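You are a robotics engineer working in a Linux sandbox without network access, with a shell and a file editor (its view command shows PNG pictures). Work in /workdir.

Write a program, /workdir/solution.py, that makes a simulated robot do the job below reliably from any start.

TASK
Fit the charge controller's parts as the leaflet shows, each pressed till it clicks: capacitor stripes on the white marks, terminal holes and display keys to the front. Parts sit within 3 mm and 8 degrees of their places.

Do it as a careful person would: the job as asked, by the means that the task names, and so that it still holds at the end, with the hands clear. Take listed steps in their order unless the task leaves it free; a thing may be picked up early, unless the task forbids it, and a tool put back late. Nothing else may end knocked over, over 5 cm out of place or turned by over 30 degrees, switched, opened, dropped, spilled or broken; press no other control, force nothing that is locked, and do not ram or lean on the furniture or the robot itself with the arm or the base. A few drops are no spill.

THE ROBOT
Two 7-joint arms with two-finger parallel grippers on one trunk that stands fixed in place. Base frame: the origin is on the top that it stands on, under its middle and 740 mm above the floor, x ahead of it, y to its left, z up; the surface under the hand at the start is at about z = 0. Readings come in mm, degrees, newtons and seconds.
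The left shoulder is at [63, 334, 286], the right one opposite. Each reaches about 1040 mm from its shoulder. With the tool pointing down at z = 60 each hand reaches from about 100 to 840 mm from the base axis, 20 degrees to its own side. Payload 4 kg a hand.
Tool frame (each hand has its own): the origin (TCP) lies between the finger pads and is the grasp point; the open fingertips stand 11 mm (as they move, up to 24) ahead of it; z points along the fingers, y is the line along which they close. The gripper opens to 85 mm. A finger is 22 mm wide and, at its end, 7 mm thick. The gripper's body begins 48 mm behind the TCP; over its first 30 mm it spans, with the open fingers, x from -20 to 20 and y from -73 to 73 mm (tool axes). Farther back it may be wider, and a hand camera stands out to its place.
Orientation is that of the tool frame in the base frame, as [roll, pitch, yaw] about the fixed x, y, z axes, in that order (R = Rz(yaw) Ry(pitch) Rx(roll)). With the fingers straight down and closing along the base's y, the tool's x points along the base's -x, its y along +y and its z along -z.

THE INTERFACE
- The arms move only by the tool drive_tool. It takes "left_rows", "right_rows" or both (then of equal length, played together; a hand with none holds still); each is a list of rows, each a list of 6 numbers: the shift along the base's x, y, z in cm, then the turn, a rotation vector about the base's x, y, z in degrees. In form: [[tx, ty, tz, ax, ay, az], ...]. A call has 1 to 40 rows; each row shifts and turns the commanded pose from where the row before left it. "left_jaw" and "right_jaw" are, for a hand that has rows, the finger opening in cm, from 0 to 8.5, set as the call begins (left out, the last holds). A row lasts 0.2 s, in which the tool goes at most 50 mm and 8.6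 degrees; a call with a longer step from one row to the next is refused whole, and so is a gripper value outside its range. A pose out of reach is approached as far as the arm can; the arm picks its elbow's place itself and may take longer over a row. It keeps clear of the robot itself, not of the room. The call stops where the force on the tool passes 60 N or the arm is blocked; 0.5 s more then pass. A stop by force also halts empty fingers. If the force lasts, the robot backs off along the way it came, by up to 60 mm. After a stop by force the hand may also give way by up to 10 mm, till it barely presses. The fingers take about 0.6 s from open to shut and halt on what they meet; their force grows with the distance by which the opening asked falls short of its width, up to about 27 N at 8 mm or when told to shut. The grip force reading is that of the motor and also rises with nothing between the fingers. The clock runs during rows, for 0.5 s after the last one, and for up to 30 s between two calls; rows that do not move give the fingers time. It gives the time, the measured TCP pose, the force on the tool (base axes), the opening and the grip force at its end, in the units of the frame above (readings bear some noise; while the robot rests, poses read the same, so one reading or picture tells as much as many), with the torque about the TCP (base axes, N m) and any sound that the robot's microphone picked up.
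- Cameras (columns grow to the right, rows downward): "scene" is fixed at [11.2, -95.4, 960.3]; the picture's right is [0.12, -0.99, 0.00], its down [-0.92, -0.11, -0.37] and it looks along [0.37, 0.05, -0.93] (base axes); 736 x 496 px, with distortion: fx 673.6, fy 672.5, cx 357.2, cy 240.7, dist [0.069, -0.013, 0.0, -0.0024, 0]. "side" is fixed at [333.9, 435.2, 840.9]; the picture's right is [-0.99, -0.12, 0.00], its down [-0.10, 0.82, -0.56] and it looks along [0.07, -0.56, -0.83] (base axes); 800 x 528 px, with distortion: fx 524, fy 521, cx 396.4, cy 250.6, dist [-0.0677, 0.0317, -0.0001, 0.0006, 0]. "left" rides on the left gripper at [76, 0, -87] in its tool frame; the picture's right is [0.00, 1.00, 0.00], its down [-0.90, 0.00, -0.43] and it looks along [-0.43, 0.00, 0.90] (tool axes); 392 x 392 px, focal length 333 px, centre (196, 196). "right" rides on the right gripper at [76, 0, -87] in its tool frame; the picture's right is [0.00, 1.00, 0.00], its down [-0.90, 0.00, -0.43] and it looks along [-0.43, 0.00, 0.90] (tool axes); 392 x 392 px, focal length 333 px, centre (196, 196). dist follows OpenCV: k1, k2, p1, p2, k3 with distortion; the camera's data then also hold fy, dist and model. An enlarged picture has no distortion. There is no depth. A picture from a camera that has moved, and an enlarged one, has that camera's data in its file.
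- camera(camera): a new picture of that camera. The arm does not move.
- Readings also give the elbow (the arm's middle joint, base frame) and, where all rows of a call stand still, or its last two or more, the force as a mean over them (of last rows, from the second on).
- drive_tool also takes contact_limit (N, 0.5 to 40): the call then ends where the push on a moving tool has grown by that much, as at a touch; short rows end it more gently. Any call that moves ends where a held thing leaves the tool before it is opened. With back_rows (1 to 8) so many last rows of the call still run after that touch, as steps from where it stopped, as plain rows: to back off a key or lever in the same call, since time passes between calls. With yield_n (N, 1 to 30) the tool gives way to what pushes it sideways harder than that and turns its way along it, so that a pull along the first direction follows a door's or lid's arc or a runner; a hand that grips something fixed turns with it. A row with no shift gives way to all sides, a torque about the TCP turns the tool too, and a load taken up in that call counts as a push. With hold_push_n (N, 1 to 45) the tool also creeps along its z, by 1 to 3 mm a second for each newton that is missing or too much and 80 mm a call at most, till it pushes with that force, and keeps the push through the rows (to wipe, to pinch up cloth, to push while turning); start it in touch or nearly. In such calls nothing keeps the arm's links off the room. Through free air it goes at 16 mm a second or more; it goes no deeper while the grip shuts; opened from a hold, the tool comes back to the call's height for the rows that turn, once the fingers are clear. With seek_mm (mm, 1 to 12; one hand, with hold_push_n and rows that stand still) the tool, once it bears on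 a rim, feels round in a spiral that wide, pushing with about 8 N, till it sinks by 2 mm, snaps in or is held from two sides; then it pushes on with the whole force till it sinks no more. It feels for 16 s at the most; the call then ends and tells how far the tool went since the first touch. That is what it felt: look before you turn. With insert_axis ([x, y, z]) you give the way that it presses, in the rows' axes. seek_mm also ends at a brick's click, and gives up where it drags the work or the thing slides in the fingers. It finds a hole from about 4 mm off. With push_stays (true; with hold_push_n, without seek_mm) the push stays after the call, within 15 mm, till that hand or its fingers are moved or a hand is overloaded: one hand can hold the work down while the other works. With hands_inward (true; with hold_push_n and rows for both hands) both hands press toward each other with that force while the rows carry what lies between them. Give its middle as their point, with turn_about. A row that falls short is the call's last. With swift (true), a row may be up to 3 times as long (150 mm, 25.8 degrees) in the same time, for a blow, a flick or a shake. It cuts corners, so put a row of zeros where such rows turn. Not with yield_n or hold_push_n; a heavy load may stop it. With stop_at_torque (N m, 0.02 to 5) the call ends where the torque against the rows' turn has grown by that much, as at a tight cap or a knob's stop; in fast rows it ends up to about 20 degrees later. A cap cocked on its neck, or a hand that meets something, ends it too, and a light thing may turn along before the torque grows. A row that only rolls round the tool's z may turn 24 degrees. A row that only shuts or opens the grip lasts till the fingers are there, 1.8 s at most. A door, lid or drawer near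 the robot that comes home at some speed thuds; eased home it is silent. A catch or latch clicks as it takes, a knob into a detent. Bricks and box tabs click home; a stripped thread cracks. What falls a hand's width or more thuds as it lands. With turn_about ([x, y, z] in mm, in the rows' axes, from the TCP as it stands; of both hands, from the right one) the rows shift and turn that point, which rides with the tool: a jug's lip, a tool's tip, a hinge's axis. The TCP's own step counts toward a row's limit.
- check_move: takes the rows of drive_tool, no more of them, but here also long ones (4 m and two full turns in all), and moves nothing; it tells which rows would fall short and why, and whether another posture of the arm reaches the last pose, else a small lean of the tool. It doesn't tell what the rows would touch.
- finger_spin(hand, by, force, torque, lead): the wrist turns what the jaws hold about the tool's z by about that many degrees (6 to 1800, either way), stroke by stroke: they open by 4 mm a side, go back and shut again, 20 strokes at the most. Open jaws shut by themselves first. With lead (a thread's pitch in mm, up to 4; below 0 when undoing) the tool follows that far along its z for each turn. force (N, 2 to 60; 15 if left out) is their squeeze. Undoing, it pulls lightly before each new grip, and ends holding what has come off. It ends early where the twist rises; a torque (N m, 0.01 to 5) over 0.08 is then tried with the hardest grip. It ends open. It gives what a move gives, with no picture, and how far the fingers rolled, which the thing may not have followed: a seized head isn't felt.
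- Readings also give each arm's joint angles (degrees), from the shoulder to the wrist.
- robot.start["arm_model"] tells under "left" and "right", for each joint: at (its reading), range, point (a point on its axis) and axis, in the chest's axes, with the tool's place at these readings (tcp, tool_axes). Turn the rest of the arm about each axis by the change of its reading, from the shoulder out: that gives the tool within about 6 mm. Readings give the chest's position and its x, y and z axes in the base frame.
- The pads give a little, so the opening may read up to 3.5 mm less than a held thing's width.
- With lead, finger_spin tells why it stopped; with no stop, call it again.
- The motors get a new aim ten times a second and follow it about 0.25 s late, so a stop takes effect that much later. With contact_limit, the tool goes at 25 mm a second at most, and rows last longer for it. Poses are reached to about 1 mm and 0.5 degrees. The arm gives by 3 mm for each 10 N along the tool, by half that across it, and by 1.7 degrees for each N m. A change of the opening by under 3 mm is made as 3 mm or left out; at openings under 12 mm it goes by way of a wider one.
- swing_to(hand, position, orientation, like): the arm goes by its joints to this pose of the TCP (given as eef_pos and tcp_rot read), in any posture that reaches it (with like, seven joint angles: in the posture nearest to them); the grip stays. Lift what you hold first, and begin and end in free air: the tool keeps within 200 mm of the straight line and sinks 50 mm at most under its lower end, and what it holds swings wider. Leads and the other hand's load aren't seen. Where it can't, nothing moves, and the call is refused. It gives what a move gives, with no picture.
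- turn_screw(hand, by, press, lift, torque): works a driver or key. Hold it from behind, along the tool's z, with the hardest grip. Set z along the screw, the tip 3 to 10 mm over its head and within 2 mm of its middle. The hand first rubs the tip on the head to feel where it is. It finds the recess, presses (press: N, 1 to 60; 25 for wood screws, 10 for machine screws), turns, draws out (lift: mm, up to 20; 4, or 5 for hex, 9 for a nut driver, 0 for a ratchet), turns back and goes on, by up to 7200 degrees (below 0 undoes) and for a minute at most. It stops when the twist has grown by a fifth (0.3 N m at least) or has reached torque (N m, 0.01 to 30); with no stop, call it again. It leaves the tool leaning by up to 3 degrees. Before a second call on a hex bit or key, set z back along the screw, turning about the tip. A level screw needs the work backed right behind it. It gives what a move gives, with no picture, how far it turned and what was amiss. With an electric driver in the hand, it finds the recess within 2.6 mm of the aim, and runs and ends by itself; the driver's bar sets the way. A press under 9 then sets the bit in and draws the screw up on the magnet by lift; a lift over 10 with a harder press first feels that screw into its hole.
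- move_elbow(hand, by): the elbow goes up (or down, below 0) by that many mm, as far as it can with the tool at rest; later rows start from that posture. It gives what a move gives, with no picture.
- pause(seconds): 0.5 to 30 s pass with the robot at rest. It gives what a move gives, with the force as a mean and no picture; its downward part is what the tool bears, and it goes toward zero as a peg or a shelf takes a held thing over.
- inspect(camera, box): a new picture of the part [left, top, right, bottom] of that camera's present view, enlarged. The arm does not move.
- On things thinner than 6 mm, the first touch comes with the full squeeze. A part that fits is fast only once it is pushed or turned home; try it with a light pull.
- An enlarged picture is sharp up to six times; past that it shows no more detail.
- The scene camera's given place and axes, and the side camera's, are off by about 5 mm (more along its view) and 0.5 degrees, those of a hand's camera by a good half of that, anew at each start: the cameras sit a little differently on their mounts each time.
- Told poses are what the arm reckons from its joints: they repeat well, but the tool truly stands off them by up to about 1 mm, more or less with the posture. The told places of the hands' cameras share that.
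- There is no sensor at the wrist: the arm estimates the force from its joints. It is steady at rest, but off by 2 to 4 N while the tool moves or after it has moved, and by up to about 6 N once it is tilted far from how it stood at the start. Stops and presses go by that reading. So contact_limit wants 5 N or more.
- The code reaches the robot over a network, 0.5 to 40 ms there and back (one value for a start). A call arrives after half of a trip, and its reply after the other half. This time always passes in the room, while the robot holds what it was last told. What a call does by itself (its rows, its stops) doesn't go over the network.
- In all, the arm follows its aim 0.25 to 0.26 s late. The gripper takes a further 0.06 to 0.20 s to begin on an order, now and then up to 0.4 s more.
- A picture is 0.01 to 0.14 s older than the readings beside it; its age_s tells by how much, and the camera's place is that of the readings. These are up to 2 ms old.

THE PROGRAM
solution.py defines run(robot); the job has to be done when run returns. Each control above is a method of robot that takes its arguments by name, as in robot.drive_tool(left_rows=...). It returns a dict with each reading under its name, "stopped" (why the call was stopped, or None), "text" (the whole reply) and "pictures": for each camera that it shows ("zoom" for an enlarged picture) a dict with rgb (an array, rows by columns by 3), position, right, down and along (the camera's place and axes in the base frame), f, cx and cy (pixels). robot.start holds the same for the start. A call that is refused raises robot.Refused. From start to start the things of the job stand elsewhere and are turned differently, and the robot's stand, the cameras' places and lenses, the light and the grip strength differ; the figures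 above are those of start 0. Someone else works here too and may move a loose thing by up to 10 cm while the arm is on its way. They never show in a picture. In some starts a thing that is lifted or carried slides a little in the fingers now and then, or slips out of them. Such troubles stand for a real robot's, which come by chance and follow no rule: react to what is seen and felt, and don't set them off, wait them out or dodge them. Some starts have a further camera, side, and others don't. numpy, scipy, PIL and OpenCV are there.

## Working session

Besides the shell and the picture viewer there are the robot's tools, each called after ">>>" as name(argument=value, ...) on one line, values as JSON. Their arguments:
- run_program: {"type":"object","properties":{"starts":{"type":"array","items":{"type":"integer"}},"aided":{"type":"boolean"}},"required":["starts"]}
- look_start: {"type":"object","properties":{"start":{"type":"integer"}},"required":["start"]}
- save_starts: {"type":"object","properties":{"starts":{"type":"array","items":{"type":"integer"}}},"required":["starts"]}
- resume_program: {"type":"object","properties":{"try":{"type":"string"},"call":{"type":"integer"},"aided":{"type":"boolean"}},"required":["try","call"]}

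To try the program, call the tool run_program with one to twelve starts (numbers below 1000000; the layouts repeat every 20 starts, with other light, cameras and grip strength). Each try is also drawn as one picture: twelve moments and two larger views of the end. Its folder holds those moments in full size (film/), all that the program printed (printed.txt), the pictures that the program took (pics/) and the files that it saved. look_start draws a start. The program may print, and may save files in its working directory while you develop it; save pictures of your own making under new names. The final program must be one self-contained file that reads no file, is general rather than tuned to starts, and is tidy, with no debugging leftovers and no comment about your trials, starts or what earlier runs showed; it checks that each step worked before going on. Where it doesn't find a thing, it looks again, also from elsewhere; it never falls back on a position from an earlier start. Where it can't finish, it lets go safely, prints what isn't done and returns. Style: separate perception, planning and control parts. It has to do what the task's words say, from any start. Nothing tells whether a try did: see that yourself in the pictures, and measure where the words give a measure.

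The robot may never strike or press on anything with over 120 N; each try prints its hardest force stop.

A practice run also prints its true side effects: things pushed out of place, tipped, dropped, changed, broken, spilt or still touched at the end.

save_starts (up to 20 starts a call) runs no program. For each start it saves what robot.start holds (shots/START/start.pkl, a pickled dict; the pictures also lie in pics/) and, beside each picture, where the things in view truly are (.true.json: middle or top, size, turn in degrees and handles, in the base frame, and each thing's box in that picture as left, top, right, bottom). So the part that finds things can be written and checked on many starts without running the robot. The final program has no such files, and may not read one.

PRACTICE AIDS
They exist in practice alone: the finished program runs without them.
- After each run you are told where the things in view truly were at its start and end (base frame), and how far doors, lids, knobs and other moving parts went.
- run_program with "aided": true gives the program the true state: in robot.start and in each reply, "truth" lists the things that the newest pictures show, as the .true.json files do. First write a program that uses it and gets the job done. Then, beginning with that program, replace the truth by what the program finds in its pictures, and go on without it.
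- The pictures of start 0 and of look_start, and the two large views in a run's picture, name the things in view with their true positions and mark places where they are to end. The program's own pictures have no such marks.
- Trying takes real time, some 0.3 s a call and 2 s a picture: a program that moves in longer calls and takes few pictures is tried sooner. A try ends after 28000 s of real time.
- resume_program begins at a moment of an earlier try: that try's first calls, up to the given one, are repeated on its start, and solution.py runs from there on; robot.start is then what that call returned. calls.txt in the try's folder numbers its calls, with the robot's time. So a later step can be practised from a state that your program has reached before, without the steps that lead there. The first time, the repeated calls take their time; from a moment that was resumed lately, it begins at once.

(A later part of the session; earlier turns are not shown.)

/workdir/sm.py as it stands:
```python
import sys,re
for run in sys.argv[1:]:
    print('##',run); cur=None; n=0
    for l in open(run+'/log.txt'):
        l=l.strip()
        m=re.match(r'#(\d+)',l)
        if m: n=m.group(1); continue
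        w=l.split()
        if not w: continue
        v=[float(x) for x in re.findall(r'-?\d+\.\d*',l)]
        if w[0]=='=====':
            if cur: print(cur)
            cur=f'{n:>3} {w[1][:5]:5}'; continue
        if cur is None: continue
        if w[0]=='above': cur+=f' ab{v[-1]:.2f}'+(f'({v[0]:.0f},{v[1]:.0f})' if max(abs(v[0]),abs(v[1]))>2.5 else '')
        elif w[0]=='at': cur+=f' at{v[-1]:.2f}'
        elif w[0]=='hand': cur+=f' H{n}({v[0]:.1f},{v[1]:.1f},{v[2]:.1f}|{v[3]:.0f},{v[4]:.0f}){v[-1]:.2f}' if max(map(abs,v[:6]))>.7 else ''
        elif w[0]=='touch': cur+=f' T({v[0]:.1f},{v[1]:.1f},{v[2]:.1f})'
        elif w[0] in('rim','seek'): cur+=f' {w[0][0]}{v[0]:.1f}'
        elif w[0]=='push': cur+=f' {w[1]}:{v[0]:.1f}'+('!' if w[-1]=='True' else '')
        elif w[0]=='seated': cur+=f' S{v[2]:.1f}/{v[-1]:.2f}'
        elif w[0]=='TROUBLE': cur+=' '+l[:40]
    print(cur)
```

```bash
cd /workdir && grep -A25 -E '===== menu' runs/mock/log.txt | cut -c1-200; grep -v '^   #' runs/mock/log.txt | grep -A60 '===== menu' | cut -c1-160
```

```text
===== menu knob
   #171 170 l [296.0, -35.5, 125.6] [-179.98, 10.0, -90.08] F[0, 0, 0] op 18.0/0 E0   {'heard': None}
   #172 171 l [301.6, 320.3, 220.6] [180.0, 0.0, -90.0] F[0, 0, 0] op 18.0/0 E0 SWING to [301.6 320.3 220.6] like [  4.  -3.   0. 127.  -0.  56.  86.] got [  4.  -3.   0. 127.  -0.  56.  86.] E[0, 0, 
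plan board right 0.00 0.03 16.60 28.60 [ 294.32 -141.96   40.26]
   #173 172 r [375.3, -338.5, 126.4] [-180.0, 0.0, -88.22] F[0, 0, 0] op 45.0/0 E0 SWING to [ 375.3 -338.5  126.4] like [ -0.  18.   0. 126.  -0.  37. -88.] got [ -0.  18.   0. 126.  -0.  37. -88.] E[
   #174 173 r [375.3, -338.5, 126.4] [-180.0, 0.0, -88.22] F[0, 0, 0] op 28.600933559528563/0 E0 {'right_jaw': 2.8600933559528565}  {'heard': None}
   #175 inspect right aim-cam [ 0.03  0.03 -0.02  0.    0.   -0.  ] bias [-0.73  0.84 -1.37]
above [-0.02  0.05  0.04 -0.   -0.    0.  ] 0.54
   #176 175 r [375.4, -338.5, 75.6] [180.0, -0.0, -88.22] F[0, 0, 0] op 28.600933559528563/0 E0 {'contact_limit': 15}  {'heard': None}
   #177 176 r [375.4, -338.5, 40.6] [180.0, -0.0, -88.22] F[0, 0, 0] op 28.600933559528563/0 E0 {'contact_limit': 8}  {'heard': None}
   #178 inspect right aim-cam [ 0.05 -0.03  0.01  0.   -0.    0.  ] bias [-0.73  0.85 -1.37]
at [ 0.09 -0.01 -0.1  -0.   -0.   -0.  ] 0.55
   #179 178 r [375.4, -338.5, 40.6] [180.0, -0.0, -88.22] F[0, 0, 0] op 17.0/0 E0 {'right_jaw': 0.0}  {'heard': None}
   #180 179 r [375.4, -338.5, 53.6] [180.0, -0.0, -88.22] F[0, 0, 0] op 17.0/0 E0   {'heard': None}
   #181 180 r [375.4, -338.5, 126.4] [180.0, -0.0, -88.22] F[0, 0, 0] op 17.0/0 E0   {'heard': None}
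   #182 181 r [295.0, -142.9, 126.4] [179.98, -0.02, 89.92] F[0, 0, 0] op 17.0/0 E0 SWING to [ 295.  -142.9  126.4] like [ 40.  16.   0. 128.  -0.  36.  50.] got [ 40.  16.   0. 128.  -0.  36.  50.] E
   #183 182 r [295.0, -142.9, 88.0] [179.98, -0.02, 89.92] F[0, 0, 0] op 17.0/0 E0   {'heard': None}
   #184 camera right aim-cam [ 0.04 -0.04 -0.    0.   -0.   -0.  ] bias [-0.73  0.86 -1.37]
close board [ 0.16  0.41  0.13 -0.    0.   -0.05] 0.99
CUR
   #185 inspect right aim-cam [0. 0. 0. 0. 0. 0.] bias [-0.72  0.85 -1.37]
held 0.54 0.54 0.73 [ 1.32  0.1   2.71 -0.21  5.26 -0.01]
hand [ 1.32  0.1   2.71 -0.21  5.26 -0.01] 0.73
   #186 185 r [295.6, -146.6, 77.7] [-179.82, -5.29, 89.87] F[0, 0, 0] op 17.0/0 E0   {'heard': None}
   #187 186 r [295.6, -146.6, 66.8] [-179.82, -5.29, 89.87] F[0, 0, 0] op 17.0/0 E0 {'contact_limit': 6} touch {'heard': None}
touch [ 0.02 -0.07  0.64 -0.   -0.    0.  ]
===== menu knob
plan board right 0.00 0.03 16.60 28.60 [ 294.32 -141.96   40.26]
above [-0.02  0.05  0.04 -0.   -0.    0.  ] 0.54
at [ 0.09 -0.01 -0.1  -0.   -0.   -0.  ] 0.55
close board [ 0.16  0.41  0.13 -0.    0.   -0.05] 0.99
CUR
held 0.54 0.54 0.73 [ 1.32  0.1   2.71 -0.21  5.26 -0.01]
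hand [ 1.32  0.1   2.71 -0.21  5.26 -0.01] 0.73
touch [ 0.02 -0.07  0.64 -0.   -0.    0.  ]
push 15 0.64 False
push 19 0.64 False
push 23 0.64 False
push 26 0.64 False
seated [ 0.15 -0.14  6.64 -0.19 -0.23 -0.01] 0.20
TROUBLE it does not stand in its seat
fixture board [-0.17 -0.35 -0.01 -0.02 -0.01  0.04] 0.95
fixture left tray [-0.02 -0.02 -0.01 -0.   -0.    0.01] 0.93
fixture right tray [ 0.02 -0.09  0.    0.   -0.02  0.04] 0.94
sightings [ 285.22 -167.25   13.4 ] [ 313.89 -158.27   12.78] [ 316.81 -158.3    12.86]
loose [ 314.39 -160.25   19.6 ] 55.58 43.31 0.27 89.32 0.01 0.93
sightings [ 294.72 -117.29   39.44] [375.47 -12.97  37.76] [ 359.   -221.53   12.74]
loose [376.48 -11.45  29.63] 55.85 13.09 0.48 226.51 0.25 0.36
sightings [ 296.04 -117.13   39.21] [ 296.86 -116.13   41.39]
sightings [ 295.39 -115.52   40.03] [376.06 -40.89  39.61]
sightings [ 361.11 -223.99   13.46] [ 369.06 -123.55   42.86]
loose [ 376.46 -122.48   31.57] 56.71 -135.24 0.40 282.96 -0.02 0.11
sightings [370.23 -41.16  41.22] [370.66 -88.2   40.63]
loose [376.74 -80.84  29.81] 37.85 107.09 0.43 272.08 -0.01 0.10
sightings [ 317.7  -163.4    46.11] [ 473.97 -240.32   49.39]
sightings [ 374.76 -126.98   36.92] [ 391.41 -177.77    8.92]
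sightings [ 395.87 -354.52    5.08] [ 286.02 -162.2    29.65]
loose [ 401.05 -350.82   14.8 ] 61.97 149.51 0.19 251.70 0.01 0.92
sightings [ 313.21 -161.58   43.56] [ 356.21 -271.79   13.36]
loose [ 363.75 -275.15   15.15] 64.93 -25.83 0.18 252.39 -0.02 0.92
sightings [383.07 -42.81  42.57] [379.73 -11.8   36.84]
sightings [379.68 -41.27  35.35] [ 380.66 -128.05   39.58]
sightings [ 370.97 -288.85   23.61] [ 386.61 -144.73    7.71]
loose [ 389.71 -158.73   38.01] 86.97 6.60 0.35 113.94 -0.03 0.68
sightings [ 368.36 -224.26   22.56] [ 393.49 -151.44    5.63]
sightings [375.81  23.55  35.86] [336.69   9.57  34.19]
loose [376.6   21.15  29.11] 121.94 87.88 0.44 175.26 0.30 0.41
loose [335.72   5.53  30.8 ] 61.63 97.88 0.33 199.29 -0.01 0.14
sightings [297.6   22.92  56.41] [395.54 144.01  20.09]
loose [296.51  21.73  54.12] 130.59 -155.86 0.37 243.63 0.04 0.20
loose [395.53 141.36  13.12] 55.28 -68.56 0.24 315.45 0.04 0.93
sightings [278.75  55.46  10.22] [284.89  31.78   6.72]
sightings [279.51  63.81   8.16] [275.24  52.27  35.14]
sightings [399.3  206.8   49.17] [414.17 251.39  50.34]
loose [397.72 203.3   44.66] 36.68 -70.18 0.19 383.55 0.17 0.77
sightings [406.92 255.33  30.26] [414.32 254.89  50.85]
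sightings [ 320.81 -158.32   12.94] [ 309.06 -158.29   13.02] [ 282.86 -166.25   13.21] [ 294.88 -142.97   40.23] [ 350.71 -158.36   13.31] [ 385.66 -166.42   1
loose [ 297.38 -144.57   44.37] 82.24 94.65 0.33 182.94 0.05 0.66
loose [ 354.99 -158.89   22.96] 91.85 170.65 0.14 99.13 0.00 0.94
loose [ 393.19 -165.27    9.01] 82.45 -81.64 0.21 169.86 0.11 0.78
loose [336.31 -65.26  33.25] 93.12 -94.71 0.39 189.03 -0.01 0.11
sightings [ 294.73 -117.28   39.44] [375.48 -12.96  37.76] [ 359.   -221.49   12.86] [ 373.25 -123.7    40.89] [ 376.02 -122.35   38.19] [374.48 -89.04  41.49] 
loose [336.56 -74.75  31.03] 129.47 155.48 0.42 215.49 -0.07 0.11
sightings [ 296.05 -117.15   39.21] [ 296.88 -116.15   41.39] [377.08 -42.77  39.75] [337.31 -76.55  39.03] [337.64 -76.08  40.14]
sightings [ 295.39 -115.56   40.03] [377.94 -87.82  38.95] [337.81 -74.78  38.71] [374.9  -87.61  38.05] [337.54 -74.7   37.64]
sightings [ 361.1  -224.01   13.46] [ 369.06 -123.57   42.86] [333.52 -79.02  35.77] [ 324.74 -107.56   42.65] [ 324.2  -136.95   41.59]
sightings [370.23 -41.17  41.22] [ 292.47 -115.88   39.51] [370.65 -88.21  40.63] [ 363.15 -119.02   36.9 ] [369.69 -79.08  42.56]
```

>>> run_program(starts=[52,53,54,55,56,57], aided=true)

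```text
start 52: the program ran to its end; ended at 811 s after 474 calls; force stops 0; side effects: none; picture: runs/017_start52/film.png
truly, at the start (base frame, mm): red fuse middle [344.0, -292.0, 15.0], turned -120.0 degrees; yellow fuse middle [347.0, 190.0, 15.0], turned -75.0 degrees; buzzer middle [369.0, -249.0, 15.0], turned -120.0 degrees; display module middle [367.0, -363.0, 14.0], turned -120.0 degrees; green terminal block middle [361.0, 142.0, 15.0], turned 105.0 degrees; grey terminal block middle [401.0, 205.0, 15.0], turned -75.0 degrees; blue terminal block middle [334.0, 238.0, 15.0], turned -75.0 degrees; menu knob middle [319.0, -335.0, 20.0], turned -120.0 degrees; relay middle [387.0, 253.0, 21.0], turned -75.0 degrees; relay middle [414.0, 156.0, 21.0], turned 105.0 degrees; ring choke middle [416.0, -276.0, 24.0], turned -120.0 degrees; heat sink middle [439.0, -347.0, 25.0], turned -120.0 degrees; heat sink middle [415.0, -390.0, 25.0], turned -120.0 degrees; capacitor middle [440.0, 267.0, 25.0], turned -75.0 degrees; capacitor middle [454.0, 219.0, 25.0], turned 105.0 degrees; capacitor middle [464.0, -303.0, 25.0], turned -120.0 degrees
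truly, at the end (base frame, mm): red fuse middle [295.0, -65.0, 43.0], turned -90.0 degrees; yellow fuse middle [295.0, -94.0, 43.0], turned -90.0 degrees; buzzer middle [295.0, -118.0, 33.0], turned -90.0 degrees; display module middle [337.0, -123.0, 40.0], turned -90.0 degrees; green terminal block middle [295.0, 21.0, 43.0], turned -90.0 degrees; grey terminal block middle [295.0, -6.0, 43.0], turned -90.0 degrees; blue terminal block middle [295.0, -33.0, 43.0], turned -90.0 degrees; menu knob middle [295.0, -142.0, 48.0], turned -90.0 degrees; relay middle [337.0, 13.0, 39.0], turned -90.0 degrees; relay middle [337.0, -29.0, 39.0], turned -90.0 degrees; ring choke middle [337.0, -71.0, 42.0], turned -90.0 degrees; heat sink middle [377.0, -85.0, 43.0], turned -90.0 degrees; heat sink middle [377.0, -127.0, 43.0], turned -90.0 degrees; capacitor middle [377.0, 19.0, 43.0], turned -90.0 degrees; capacitor middle [377.0, -12.0, 43.0], turned -90.0 degrees; capacitor middle [377.0, -43.0, 43.0], turned -90.0 degrees
Not fitted: heat sink.
clicked 15 rim 6 calls 474

start 53: the program ran to its end; ended at 720 s after 436 calls; force stops 0; side effects: none; picture: runs/017_start53/film.png
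truly, at the start (base frame, mm): red fuse middle [237.0, -277.0, 15.0], turned -129.0 degrees; yellow fuse middle [210.0, 147.0, 15.0], turned -83.0 degrees; buzzer middle [269.0, -238.0, 15.0], turned -129.0 degrees; display module middle [248.0, -350.0, 14.0], turned -129.0 degrees; green terminal block middle [216.0, 98.0, 15.0], turned 97.0 degrees; grey terminal block middle [264.0, 154.0, 15.0], turned -83.0 degrees; blue terminal block middle [203.0, 197.0, 15.0], turned -83.0 degrees; menu knob middle [206.0, -315.0, 20.0], turned -129.0 degrees; relay middle [258.0, 204.0, 21.0], turned -83.0 degrees; relay middle [270.0, 105.0, 21.0], turned 97.0 degrees; ring choke middle [311.0, -273.0, 24.0], turned -129.0 degrees; heat sink middle [322.0, -346.0, 25.0], turned -129.0 degrees; heat sink middle [291.0, -385.0, 25.0], turned -129.0 degrees; capacitor middle [312.0, 211.0, 25.0], turned -83.0 degrees; capacitor middle [319.0, 161.0, 25.0], turned 97.0 degrees; capacitor middle [354.0, -308.0, 25.0], turned -129.0 degrees
truly, at the end (base frame, mm): red fuse middle [295.0, -65.0, 43.0], turned -90.0 degrees; yellow fuse middle [295.0, -94.0, 43.0], turned -90.0 degrees; buzzer middle [295.0, -119.0, 33.0], turned -90.0 degrees; display module middle [337.0, -123.0, 40.0], turned -90.0 degrees; green terminal block middle [295.0, 20.0, 43.0], turned -90.0 degrees; grey terminal block middle [295.0, -6.0, 43.0], turned -90.0 degrees; blue terminal block middle [295.0, -33.0, 43.0], turned -90.0 degrees; menu knob middle [295.0, -143.0, 48.0], turned -90.0 degrees; relay middle [337.0, 12.0, 39.0], turned -90.0 degrees; relay middle [337.0, -30.0, 39.0], turned -90.0 degrees; ring choke middle [337.0, -72.0, 42.0], turned -90.0 degrees; heat sink middle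 [377.0, -85.0, 43.0], turned -90.0 degrees; heat sink middle [377.0, -127.0, 43.0], turned -90.0 degrees; capacitor middle [377.0, 18.0, 43.0], turned -90.0 degrees; capacitor middle [377.0, -13.0, 43.0], turned -90.0 degrees; capacitor middle [377.0, -43.0, 43.0], turned -90.0 degrees
All parts are fitted.
clicked 16 rim 9 calls 436

start 54: the program ran to its end; ended at 941 s after 400 calls; force stops 0; side effects: none; picture: runs/017_start54/film.png
truly, at the start (base frame, mm): red fuse middle [244.0, -304.0, 15.0], turned -88.0 degrees; yellow fuse middle [246.0, 169.0, 15.0], turned -54.0 degrees; buzzer middle [243.0, -254.0, 15.0], turned -88.0 degrees; display module middle [301.0, -352.0, 14.0], turned -88.0 degrees; green terminal block middle [275.0, 128.0, 15.0], turned 126.0 degrees; grey terminal block middle [290.0, 201.0, 15.0], turned -54.0 degrees; blue terminal block middle [216.0, 209.0, 15.0], turned -54.0 degrees; menu knob middle [246.0, -354.0, 20.0], turned -88.0 degrees; relay middle [261.0, 241.0, 21.0], turned -54.0 degrees; relay middle [320.0, 160.0, 21.0], turned 126.0 degrees; ring choke middle [297.0, -252.0, 24.0], turned -88.0 degrees; heat sink middle [354.0, -300.0, 25.0], turned -88.0 degrees; heat sink middle [356.0, -350.0, 25.0], turned -88.0 degrees; capacitor middle [305.0, 274.0, 25.0], turned -54.0 degrees; capacitor middle [335.0, 233.0, 25.0], turned 126.0 degrees; capacitor middle [352.0, -250.0, 25.0], turned -88.0 degrees
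truly, at the end (base frame, mm): red fuse middle [295.0, -65.0, 43.0], turned -90.0 degrees; yellow fuse middle [295.0, -94.0, 43.0], turned -90.0 degrees; buzzer middle [295.0, -118.0, 33.0], turned -90.0 degrees; display module middle [193.0, -48.0, 14.0], turned -164.0 degrees; green terminal block middle [275.0, 128.0, 15.0], turned 126.0 degrees; grey terminal block middle [290.0, 201.0, 15.0], turned -54.0 degrees; blue terminal block middle [216.0, 209.0, 15.0], turned -54.0 degrees; menu knob middle [246.0, -354.0, 20.0], turned -88.0 degrees; relay middle [261.0, 241.0, 21.0], turned -54.0 degrees; relay middle [320.0, 160.0, 21.0], turned 126.0 degrees; ring choke middle [297.0, -252.0, 24.0], turned -88.0 degrees; heat sink middle [354.0, -300.0, 25.0], turned -88.0 degrees; heat sink middle [356.0, -350.0, 25.0], turned -90.0 degrees; capacitor middle [305.0, 274.0, 25.0], turned -54.0 degrees; capacitor middle [335.0, 233.0, 25.0], turned 126.0 degrees; capacitor middle [352.0, -250.0, 25.0], turned -88.0 degrees
display module: it slipped out of the fingers
146 ['===== display module'] REFUSED [78.1 64.7 -1.9 36.2 27.1 75.7 94.8] [ 94.24  63.97  16.05  60.25  17.36  83.74 -23.28]
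146 ['===== display module'] REFUSED [78.1 64.7 -1.9 36.2 27.1 75.7 94.8] [86.17 64.34  7.07 48.22 22.23 79.72 35.76]
147 ['===== display module'] REFUSED [78.7 53.7 -1.8 57.8 28.5 66.7 88.9] [ 94.54  58.47  16.1   71.05  18.06  79.24 -26.23]
148 ['===== display module'] REFUSED [88.3 53.1 11.1 62.1 20.2 77.4 35.8] [ 99.34  58.17  22.55  73.2   13.91  84.59 -52.78]
148 ['===== display module'] REFUSED [88.3 53.1 11.1 62.1 20.2 77.4 35.8] [93.82 55.64 16.82 67.65 17.06 81.   -8.49]
149 ['===== display module'] REFUSED [91.2 44.6 12.4 76.4 20.6 72.3 32.9] [ 110.38   63.25   34.     84.29    7.62   91.79 -141.36]
150 ['===== display module'] REFUSED [100.8  51.9  23.5  79.7  14.8  84.5 -53.2] [ 110.38   63.25   34.     84.29    7.62   91.79 -141.36]
150 ['===== display module'] REFUSED [100.8  51.9  23.5  79.7  14.8  84.5 -53.2] [105.59  57.57  28.75  82.    11.21  88.14 -97.28]
150 ['===== display module'] REFUSED [100.8  51.9  23.5  79.7  14.8  84.5 -53.2] [103.19  54.74  26.12  80.85  13.01  86.32 -75.24]
151 ['===== display module'] REFUSED [103.9  43.9  23.9  88.3  16.2  84.5 -54.8] [ 110.38   63.25   34.     84.29    7.62   91.79 -141.36]
151 ['===== display module'] REFUSED [103.9  43.9  23.9  88.3  16.2  84.5 -54.8] [107.14  53.57  28.95  86.3   11.91  88.14 -98.08]
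display module: no way there
Stopped: it could not be fitted.
Not fitted: display module, green terminal block, grey terminal block, blue terminal block, menu knob, relay, relay, ring choke, heat sink, heat sink, capacitor, capacitor, capacitor.
clicked 3 rim 7 calls 389

start 55: the program ran to its end; ended at 796 s after 453 calls; force stops 0; side effects: none; picture: runs/017_start55/film.png
truly, at the start (base frame, mm): red fuse middle [203.0, -312.0, 15.0], turned -90.0 degrees; yellow fuse middle [203.0, 149.0, 15.0], turned -59.0 degrees; buzzer middle [202.0, -262.0, 15.0], turned -90.0 degrees; display module middle [258.0, -362.0, 14.0], turned -90.0 degrees; green terminal block middle [229.0, 106.0, 15.0], turned 121.0 degrees; grey terminal block middle [250.0, 177.0, 15.0], turned -59.0 degrees; blue terminal block middle [177.0, 191.0, 15.0], turned -59.0 degrees; menu knob middle [203.0, -362.0, 20.0], turned -90.0 degrees; relay middle [224.0, 220.0, 21.0], turned -59.0 degrees; relay middle [276.0, 134.0, 21.0], turned 121.0 degrees; ring choke middle [257.0, -262.0, 24.0], turned -90.0 degrees; heat sink middle [313.0, -311.0, 25.0], turned -90.0 degrees; heat sink middle [313.0, -361.0, 25.0], turned -90.0 degrees; capacitor middle [272.0, 248.0, 25.0], turned -59.0 degrees; capacitor middle [297.0, 205.0, 25.0], turned 121.0 degrees; capacitor middle [312.0, -261.0, 25.0], turned -90.0 degrees
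truly, at the end (base frame, mm): red fuse middle [295.0, -65.0, 43.0], turned -90.0 degrees; yellow fuse middle [295.0, -94.0, 43.0], turned -90.0 degrees; buzzer middle [295.0, -118.0, 33.0], turned -90.0 degrees; display module middle [337.0, -123.0, 40.0], turned -90.0 degrees; green terminal block middle [295.0, 20.0, 43.0], turned -90.0 degrees; grey terminal block middle [295.0, -6.0, 43.0], turned -90.0 degrees; blue terminal block middle [295.0, -34.0, 43.0], turned -90.0 degrees; menu knob middle [295.0, -142.0, 48.0], turned -90.0 degrees; relay middle [337.0, 12.0, 39.0], turned -90.0 degrees; relay middle [337.0, -30.0, 39.0], turned -90.0 degrees; ring choke middle [337.0, -72.0, 42.0], turned -90.0 degrees; heat sink middle [377.0, -85.0, 43.0], turned 90.0 degrees; heat sink middle [377.0, -127.0, 43.0], turned 90.0 degrees; capacitor middle [377.0, 18.0, 43.0], turned -90.0 degrees; capacitor middle [377.0, -13.0, 43.0], turned -90.0 degrees; capacitor middle [377.0, -43.0, 43.0], turned -90.0 degrees
Not fitted: heat sink.
clicked 15 rim 4 calls 453

start 56: the program ran to its end; ended at 790 s after 464 calls; force stops 0; side effects: none; picture: runs/017_start56/film.png
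truly, at the start (base frame, mm): red fuse middle [289.0, -286.0, 15.0], turned -93.0 degrees; yellow fuse middle [235.0, 206.0, 15.0], turned -91.0 degrees; buzzer middle [292.0, -236.0, 15.0], turned -93.0 degrees; display module middle [341.0, -339.0, 14.0], turned -93.0 degrees; green terminal block middle [234.0, 156.0, 15.0], turned 89.0 degrees; grey terminal block middle [290.0, 205.0, 15.0], turned -91.0 degrees; blue terminal block middle [236.0, 256.0, 15.0], turned -91.0 degrees; menu knob middle [286.0, -335.0, 20.0], turned -93.0 degrees; relay middle [291.0, 255.0, 21.0], turned -91.0 degrees; relay middle [289.0, 155.0, 21.0], turned 89.0 degrees; ring choke middle [347.0, -239.0, 24.0], turned -93.0 degrees; heat sink middle [399.0, -292.0, 25.0], turned -93.0 degrees; heat sink middle [396.0, -342.0, 25.0], turned -93.0 degrees; capacitor middle [346.0, 254.0, 25.0], turned -91.0 degrees; capacitor middle [345.0, 204.0, 25.0], turned 89.0 degrees; capacitor middle [402.0, -242.0, 25.0], turned -93.0 degrees
truly, at the end (base frame, mm): red fuse middle [295.0, -65.0, 43.0], turned -90.0 degrees; yellow fuse middle [295.0, -94.0, 43.0], turned -90.0 degrees; buzzer middle [295.0, -119.0, 33.0], turned -90.0 degrees; display module middle [337.0, -123.0, 40.0], turned -90.0 degrees; green terminal block middle [295.0, 21.0, 43.0], turned -90.0 degrees; grey terminal block middle [295.0, -6.0, 43.0], turned -90.0 degrees; blue terminal block middle [295.0, -33.0, 43.0], turned -90.0 degrees; menu knob middle [295.0, -142.0, 48.0], turned -90.0 degrees; relay middle [337.0, 12.0, 39.0], turned -90.0 degrees; relay middle [337.0, -30.0, 39.0], turned -90.0 degrees; ring choke middle [337.0, -71.0, 42.0], turned -90.0 degrees; heat sink middle [377.0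, -85.0, 43.0], turned -90.0 degrees; heat sink middle [377.0, -128.0, 43.0], turned 90.0 degrees; capacitor middle [377.0, 18.0, 43.0], turned -90.0 degrees; capacitor middle [377.0, -13.0, 43.0], turned -90.0 degrees; capacitor middle [377.0, -44.0, 43.0], turned -90.0 degrees
yellow fuse: the arm was stopped on its way up
Not fitted: heat sink.
clicked 15 rim 6 calls 464

start 57: the program ran to its end; ended at 1124 s after 738 calls; force stops 3, the hardest at 72 N; side effects: cc leaflet is still touched; picture: runs/017_start57/film.png
truly, at the start (base frame, mm): red fuse middle [214.0, -332.0, 15.0], turned -63.0 degrees; yellow fuse middle [363.0, 172.0, 15.0], turned -89.0 degrees; buzzer middle [191.0, -288.0, 15.0], turned -63.0 degrees; display module middle [285.0, -352.0, 14.0], turned -63.0 degrees; green terminal block middle [365.0, 122.0, 15.0], turned 91.0 degrees; grey terminal block middle [418.0, 173.0, 15.0], turned -89.0 degrees; blue terminal block middle [362.0, 222.0, 15.0], turned -89.0 degrees; menu knob middle [237.0, -377.0, 20.0], turned -63.0 degrees; relay middle [417.0, 223.0, 21.0], turned -89.0 degrees; relay middle [420.0, 123.0, 21.0], turned 91.0 degrees; ring choke middle [239.0, -263.0, 24.0], turned -63.0 degrees; heat sink middle [311.0, -282.0, 25.0], turned -63.0 degrees; heat sink middle [334.0, -326.0, 25.0], turned -63.0 degrees; capacitor middle [472.0, 225.0, 25.0], turned -89.0 degrees; capacitor middle [473.0, 175.0, 25.0], turned 91.0 degrees; capacitor middle [288.0, -237.0, 25.0], turned -63.0 degrees
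truly, at the end (base frame, mm): red fuse middle [295.0, -65.0, 43.0], turned 90.0 degrees; yellow fuse middle [295.0, -94.0, 43.0], turned -90.0 degrees; buzzer middle [295.0, -118.0, 33.0], turned -90.0 degrees; display module middle [337.0, -123.0, 40.0], turned -90.0 degrees; green terminal block middle [295.0, 21.0, 43.0], turned -90.0 degrees; grey terminal block middle [295.0, -6.0, 43.0], turned -90.0 degrees; blue terminal block middle [295.0, -33.0, 43.0], turned -90.0 degrees; menu knob middle [295.0, -142.0, 48.0], turned 90.0 degrees; relay middle [337.0, 13.0, 39.0], turned -89.0 degrees; relay middle [337.0, -29.0, 39.0], turned -90.0 degrees; ring choke middle [337.0, -71.0, 42.0], turned 90.0 degrees; heat sink middle [377.0, -85.0, 43.0], turned 90.0 degrees; heat sink middle [377.0, -127.0, 43.0], turned 90.0 degrees; capacitor middle [377.0, 19.0, 43.0], turned -90.0 degrees; capacitor middle [456.0, 177.0, 21.0], turned 82.0 degrees; capacitor middle [288.0, -237.0, 25.0], turned -63.0 degrees
39]
capacitor: no way there
527 ['===== capacitor'] REFUSED [ 108.6   45.7   37.    94.3    5.5   88.2 -128.1] [ 110.27   65.78   33.03   86.03    9.2    93.48 -143.24]
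527 ['===== capacitor'] REFUSED [ 108.6   45.7   37.    94.3    5.5   88.2 -128.1] [ 109.43   55.74   35.01   90.17    7.35   90.84 -135.67]
527 ['===== capacitor'] REFUSED [ 108.6   45.7   37.    94.3    5.5   88.2 -128.1] [ 109.02   50.72   36.01   92.23    6.43   89.52 -131.89]
capacitor: it slipped out of the fingers
556 ['===== capacitor'] REFUSED [ 72.   18.7  -2.  129.4  26.1  44.9  40.3] [  78.69   69.79    0.     59.42   67.55   85.25 -130.21]
557 ['===== capacitor'] REFUSED [ 76.1  42.6   0.1  93.7  45.5  66.4 -42.6] [  78.69   69.79    0.     59.42   67.55   85.25 -130.21]
558 ['===== capacitor'] REFUSED [ 77.7  55.4   0.7  76.6  55.9  75.9 -85.5] [  78.69   69.79    0.     59.42   67.55   85.25 -130.21]
559 ['===== capacitor'] REFUSED [  78.9   61.8    2.    68.1   60.7   80.1 -106.7] [  78.69   69.79    0.     59.42   67.55   85.25 -130.21]
559 ['===== capacitor'] REFUSED [  78.9   61.8    2.    68.1   60.7   80.1 -106.7] [  78.8    65.8     1.     63.76   64.13   82.67 -118.46]
559 ['===== capacitor'] REFUSED [  78.9   61.8    2.    68.1   60.7   80.1 -106.7] [  78.85   63.8     1.5    65.93   62.41   81.39 -112.58]
560 ['===== capacitor'] REFUSED [  78.6   60.1    2.1   65.3   60.2   82.  -102.5] [  78.69   69.79    0.     59.42   67.55   85.25 -130.21]
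560 ['===== capacitor'] REFUSED [  78.6   60.1    2.1   65.3   60.2   82.  -102.5] [  78.65   64.95    1.05   62.36   63.88   83.62 -116.36]
560 ['===== capacitor'] REFUSED [  78.6   60.1    2.1   65.3   60.2   82.  -102.5] [  78.62   62.52    1.58   63.83   62.04   82.81 -109.43]
561 ['===== capacitor'] REFUSED [  78.6   60.1    2.1   65.3   60.2   82.  -102.5] [  78.69   69.79    0.     59.42   67.55   85.25 -130.21]
561 ['===== capacitor'] REFUSED [  78.6   60.1    2.1   65.3   60.2   82.  -102.5] [  78.65   64.95    1.05   62.36   63.88   83.62 -116.36]
561 ['===== capacitor'] REFUSED [  78.6   60.1    2.1   65.3   60.2   82.  -102.5] [  78.62   62.52    1.58   63.83   62.04   82.81 -109.43]
capacitor: no way there
645 ['===== capacitor'] REFUSED [  79.6   60.1    3.3   79.2   72.5   68.4 -136. ] [ -3.48  -2.66  -0.   126.85   0.    55.81 -86.52]
capacitor: the arm was stopped on its way
capacitor: the arm was stopped on its way
Stopped: it could not be fitted.
Not fitted: capacitor, capacitor.
clicked 14 rim 37 calls 649
```

```bash
cd /workdir && python3 sm.py runs/017_start5[2356] | cut -c1-260; grep -h '^review' runs/017_start5[2356]/log.txt | awk '{print $2,$NF}' | sort | awk '{a[$1]=a[$1]" "$2} END{for(k in a)print k,a[k]}'
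```

```text
## runs/017_start52
 28 red   ab1.00 at0.91 T(-0.8,-0.0,6.4) r5.2 r3.6 15:3.1 19:0.2!
 49 yello ab1.00 at1.00 T(0.7,0.2,5.3) r4.5 r4.3 15:4.3 19:4.0 23:-1.1!
 73 buzze ab0.94 at0.88 T(-0.4,0.2,1.5) 15:1.3 19:0.2!
 94 displ ab0.90 at0.98 T(-0.2,-0.9,4.8) r3.6 15:1.5 19:-1.2!
115 green ab0.92 at0.96 T(0.8,0.2,3.0) 15:2.6 19:1.6!
136 grey  ab0.88 at0.89 T(0.1,-0.0,1.4) 15:1.1 19:1.0 23:0.1!
157 blue  ab0.98 at0.94 T(-0.4,0.1,1.5) 15:1.3 19:0.4!
177 menu  ab0.76 at0.84 T(0.1,0.2,1.0) 15:-0.3!
197 relay ab1.00 at0.92 H212(-0.5,0.1,0.4|-0,5)0.83 T(0.1,0.2,5.2) r2.1 15:1.7 19:1.7 23:1.6 26:1.6 S1.7/0.88 15:0.7 22:-0.4!
230 relay ab0.99 at0.92 T(0.5,0.2,1.3) 15:1.1 19:1.0 23:-0.2!
251 ring  ab0.96 at0.94 T(-0.3,0.1,1.5) 15:1.2 19:0.2!
272 heat  ab0.99 at0.97 T(0.0,-0.3,2.0) 15:1.4 19:0.5!
292 heat  ab0.99 at0.97 H306(0.0,-0.0,0.9|0,0)0.95 T(-0.1,-0.1,2.0) 15:1.7 19:0.8!
312 capac ab0.92 at0.85 T(0.1,0.2,0.8) 15:0.5 19:0.4 23:-0.8!
334 capac ab0.88 at0.89 T(0.1,0.3,1.1) 15:0.8 19:-0.0!
354 capac ab0.92 at0.93 T(-0.4,0.1,1.9) 15:1.6 19:0.8!
397 heat 
435 heat 
## runs/017_start53
 28 red   ab0.94 at0.91 T(-0.7,0.1,5.7) r3.3 15:-0.7!
 47 yello ab1.00 at0.92 H62(-0.5,0.0,-0.6|0,-3)0.88 T(0.7,-0.0,5.7) r4.9 r4.5 T(0.6,-0.1,5.5) r4.8 r4.4 15:4.4 19:-0.5!
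 77 buzze ab0.91 at0.74 T(-0.0,0.1,0.9) 15:-0.2!
 97 displ ab0.93 at0.87 T(-0.1,-0.3,5.4) r3.9 15:2.4 19:-0.4!
118 green ab0.91 at0.93 T(-1.8,-0.4,8.2) r8.2 T(0.2,0.1,1.9) 15:1.4 19:0.7!
145 grey  ab0.86 at0.89 T(-0.4,-0.5,1.7) 15:0.5!
164 blue  ab0.94 at0.95 T(0.3,-0.1,1.8) 15:1.5 19:0.7!
184 menu  ab0.87 at0.91 T(-0.6,0.1,2.0) 15:0.4!
204 relay ab0.92 at0.93 T(0.3,0.2,1.4) 15:1.1 19:0.2!
225 relay ab0.87 at0.92 T(-0.9,-0.0,4.8) r4.8 H245(0.1,-0.1,-0.4|-0,2)0.95 T(0.1,-0.1,1.6) 15:-0.1!
250 ring  ab0.95 at0.85 T(-0.2,0.3,1.5) 15:0.2!
270 heat  ab0.97 at0.95 T(-0.6,0.3,1.6) 15:0.4!
289 heat  ab0.97 at0.95 T(-0.3,0.4,1.6) 15:0.5!
308 capac ab0.90 at0.81 T(-0.2,0.3,1.1) 15:-0.1!
328 capac ab0.88 at0.87 T(0.2,0.0,4.3) r4.2 T(-0.1,-0.2,1.8) 15:0.3!
353 capac ab0.88 at0.90 T(-0.3,-0.0,1.5) 15:0.1!
395 heat 
## runs/017_start55
 28 red   ab0.92 at0.98 T(-0.1,0.3,5.5) r4.4 15:2.4 19:-0.7!
 48 yello ab1.00 at0.94 T(0.7,0.0,5.7) r5.2 r4.5 15:4.5 19:-0.6!
 71 buzze ab0.98 at0.96 T(0.4,-0.3,0.9) 15:-0.3!
 91 displ ab0.94 at0.89 T(-0.4,0.0,5.9) r4.5 15:2.4 19:-0.2!
112 green ab0.97 at0.89 T(0.2,-0.3,1.6) 15:0.4!
132 grey  ab0.80 at0.94 T(0.6,0.4,2.2) 15:1.9 19:1.0!
152 blue  ab0.94 at0.95 T(0.4,0.0,1.6) 15:1.3 19:0.4!
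172 menu  ab0.89 at0.94 T(0.1,0.2,1.1) 15:-0.1!
192 relay ab0.98 at0.92 T(-0.0,0.1,1.5) 15:0.2!
212 relay ab0.88 at0.90 H226(-0.4,-0.0,0.5|-0,1)0.96 T(-0.0,-0.1,1.8) 15:1.1 19:0.3!
232 ring  ab0.96 at0.94 T(-0.3,-0.0,1.5) 15:1.2 19:0.4!
253 heat  ab0.98 at0.97 T(-0.2,0.2,1.2) 15:0.0!
272 heat  ab0.98 at0.97 H286(0.0,-0.0,-1.1|0,0)0.98 T(0.0,0.1,0.8) 15:-0.5!
291 capac ab0.89 at0.86 T(0.2,0.1,1.6) 15:1.3 19:0.5!
312 capac ab0.93 at0.94 T(0.0,0.3,1.0) 15:0.6 19:-0.5!
332 capac ab0.91 at0.94 T(-0.0,-0.2,1.3) 15:-0.0!
374 heat 
413 heat 
## runs/017_start56
 28 red   ab0.94 at0.91 H41(0.4,0.0,-0.1|0,2)0.92 T(-0.7,0.0,5.4) r4.1 15:-0.1!
 47 yello TROUBLE the arm was stopped on its way u ab0.94 at0.94 T(0.7,0.1,5.0) r4.3 15:3.9 19:-1.3!
 70 buzze ab0.95 at0.91 T(-0.1,0.3,1.4) 15:0.2!
 90 displ ab0.87 at0.88 T(-0.8,-0.3,5.2) r3.2 15:-0.2!
110 green ab0.94 at0.89 T(-0.2,0.2,1.1) 15:0.3!
130 grey  ab0.82 at0.84 T(0.1,0.4,1.5) 15:0.6!
149 blue  ab0.98 at0.98 T(-0.0,0.2,1.3) 15:0.2!
168 menu  ab0.78 at0.92 T(0.1,0.2,7.3) r7.1 T(-0.7,0.3,7.3) r7.3 r1.8 15:1.5 19:-1.1 23:-2.3!
198 relay ab0.93 at0.93 H213(-0.6,0.1,0.1|0,4)0.94 T(-0.4,0.3,2.1) 15:0.9 19:0.9 23:0.9 26:-0.2!
221 relay ab1.00 at0.92 H235(-0.1,0.1,0.7|0,4)0.96 T(-0.6,0.3,2.4) 15:1.5 19:1.4 23:-0.1!
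242 ring  ab0.95 at0.88 T(0.3,0.1,0.3) 15:0.0 19:-1.0!
263 heat  ab0.98 at0.97 T(-0.2,0.1,1.9) 15:1.6 19:0.8!
283 heat  ab0.98 at0.98 T(0.2,0.2,2.0) 15:1.7 19:0.8!
303 capac ab0.91 at0.84 T(0.1,0.3,1.4) 15:1.2 19:-0.1!
324 capac ab0.84 at0.87 T(-0.2,-0.2,1.1) 15:-0.2!
343 capac ab0.86 at0.89 T(-0.0,0.1,1.5) 15:0.3!
385 heat 
424 heat 
heat  0.71 0.73 0.75 0.75 0.75 0.75 0.76 0.76 0.77 0.77 0.78 0.89 0.90 0.91 0.91 0.91 0.92 0.94 0.94 0.95 0.96 0.97
display  0.77 0.77 0.79 0.79 0.80 0.81 0.81 0.82 0.83 0.87 0.88
relay  0.90 0.92 0.92 0.93 0.93 0.93 0.94 0.94 0.96 0.96 0.98 0.98 0.99 0.99 0.99 0.99 0.99 0.99 1.00 1.00 1.00 1.00
menu  0.75 0.76 0.76 0.77 0.77 0.78 0.78 0.78 0.79 0.80 0.82
capacitor  0.79 0.79 0.80 0.81 0.81 0.84 0.85 0.85 0.85 0.86 0.86 0.86 0.87 0.87 0.87 0.88 0.88 0.88 0.88 0.88 0.89 0.89 0.89 0.89 0.89 0.89 0.90 0.90 0.90 0.90 0.90 0.91 0.91
red  0.89 0.93 0.93 0.94 0.94 0.94 0.94 0.94 0.95 0.95 0.95
grey  0.72 0.73 0.75 0.75 0.76 0.77 0.77 0.77 0.78 0.79 0.80
yellow  0.85 0.88 0.89 0.89 0.89 0.89 0.90 0.90 0.90 0.91 0.93
ring  0.75 0.78 0.79 0.83 0.86 0.86 0.87 0.87 0.88 0.88 0.91
green  0.82 0.85 0.86 0.89 0.91 0.91 0.91 0.91 0.93 0.93 0.94
buzzer  0.72 0.72 0.72 0.73 0.75 0.78 0.79 0.82 0.83 0.84 0.85
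blue  0.75 0.76 0.76 0.77 0.77 0.77 0.78 0.79 0.83 0.83 0.88
```

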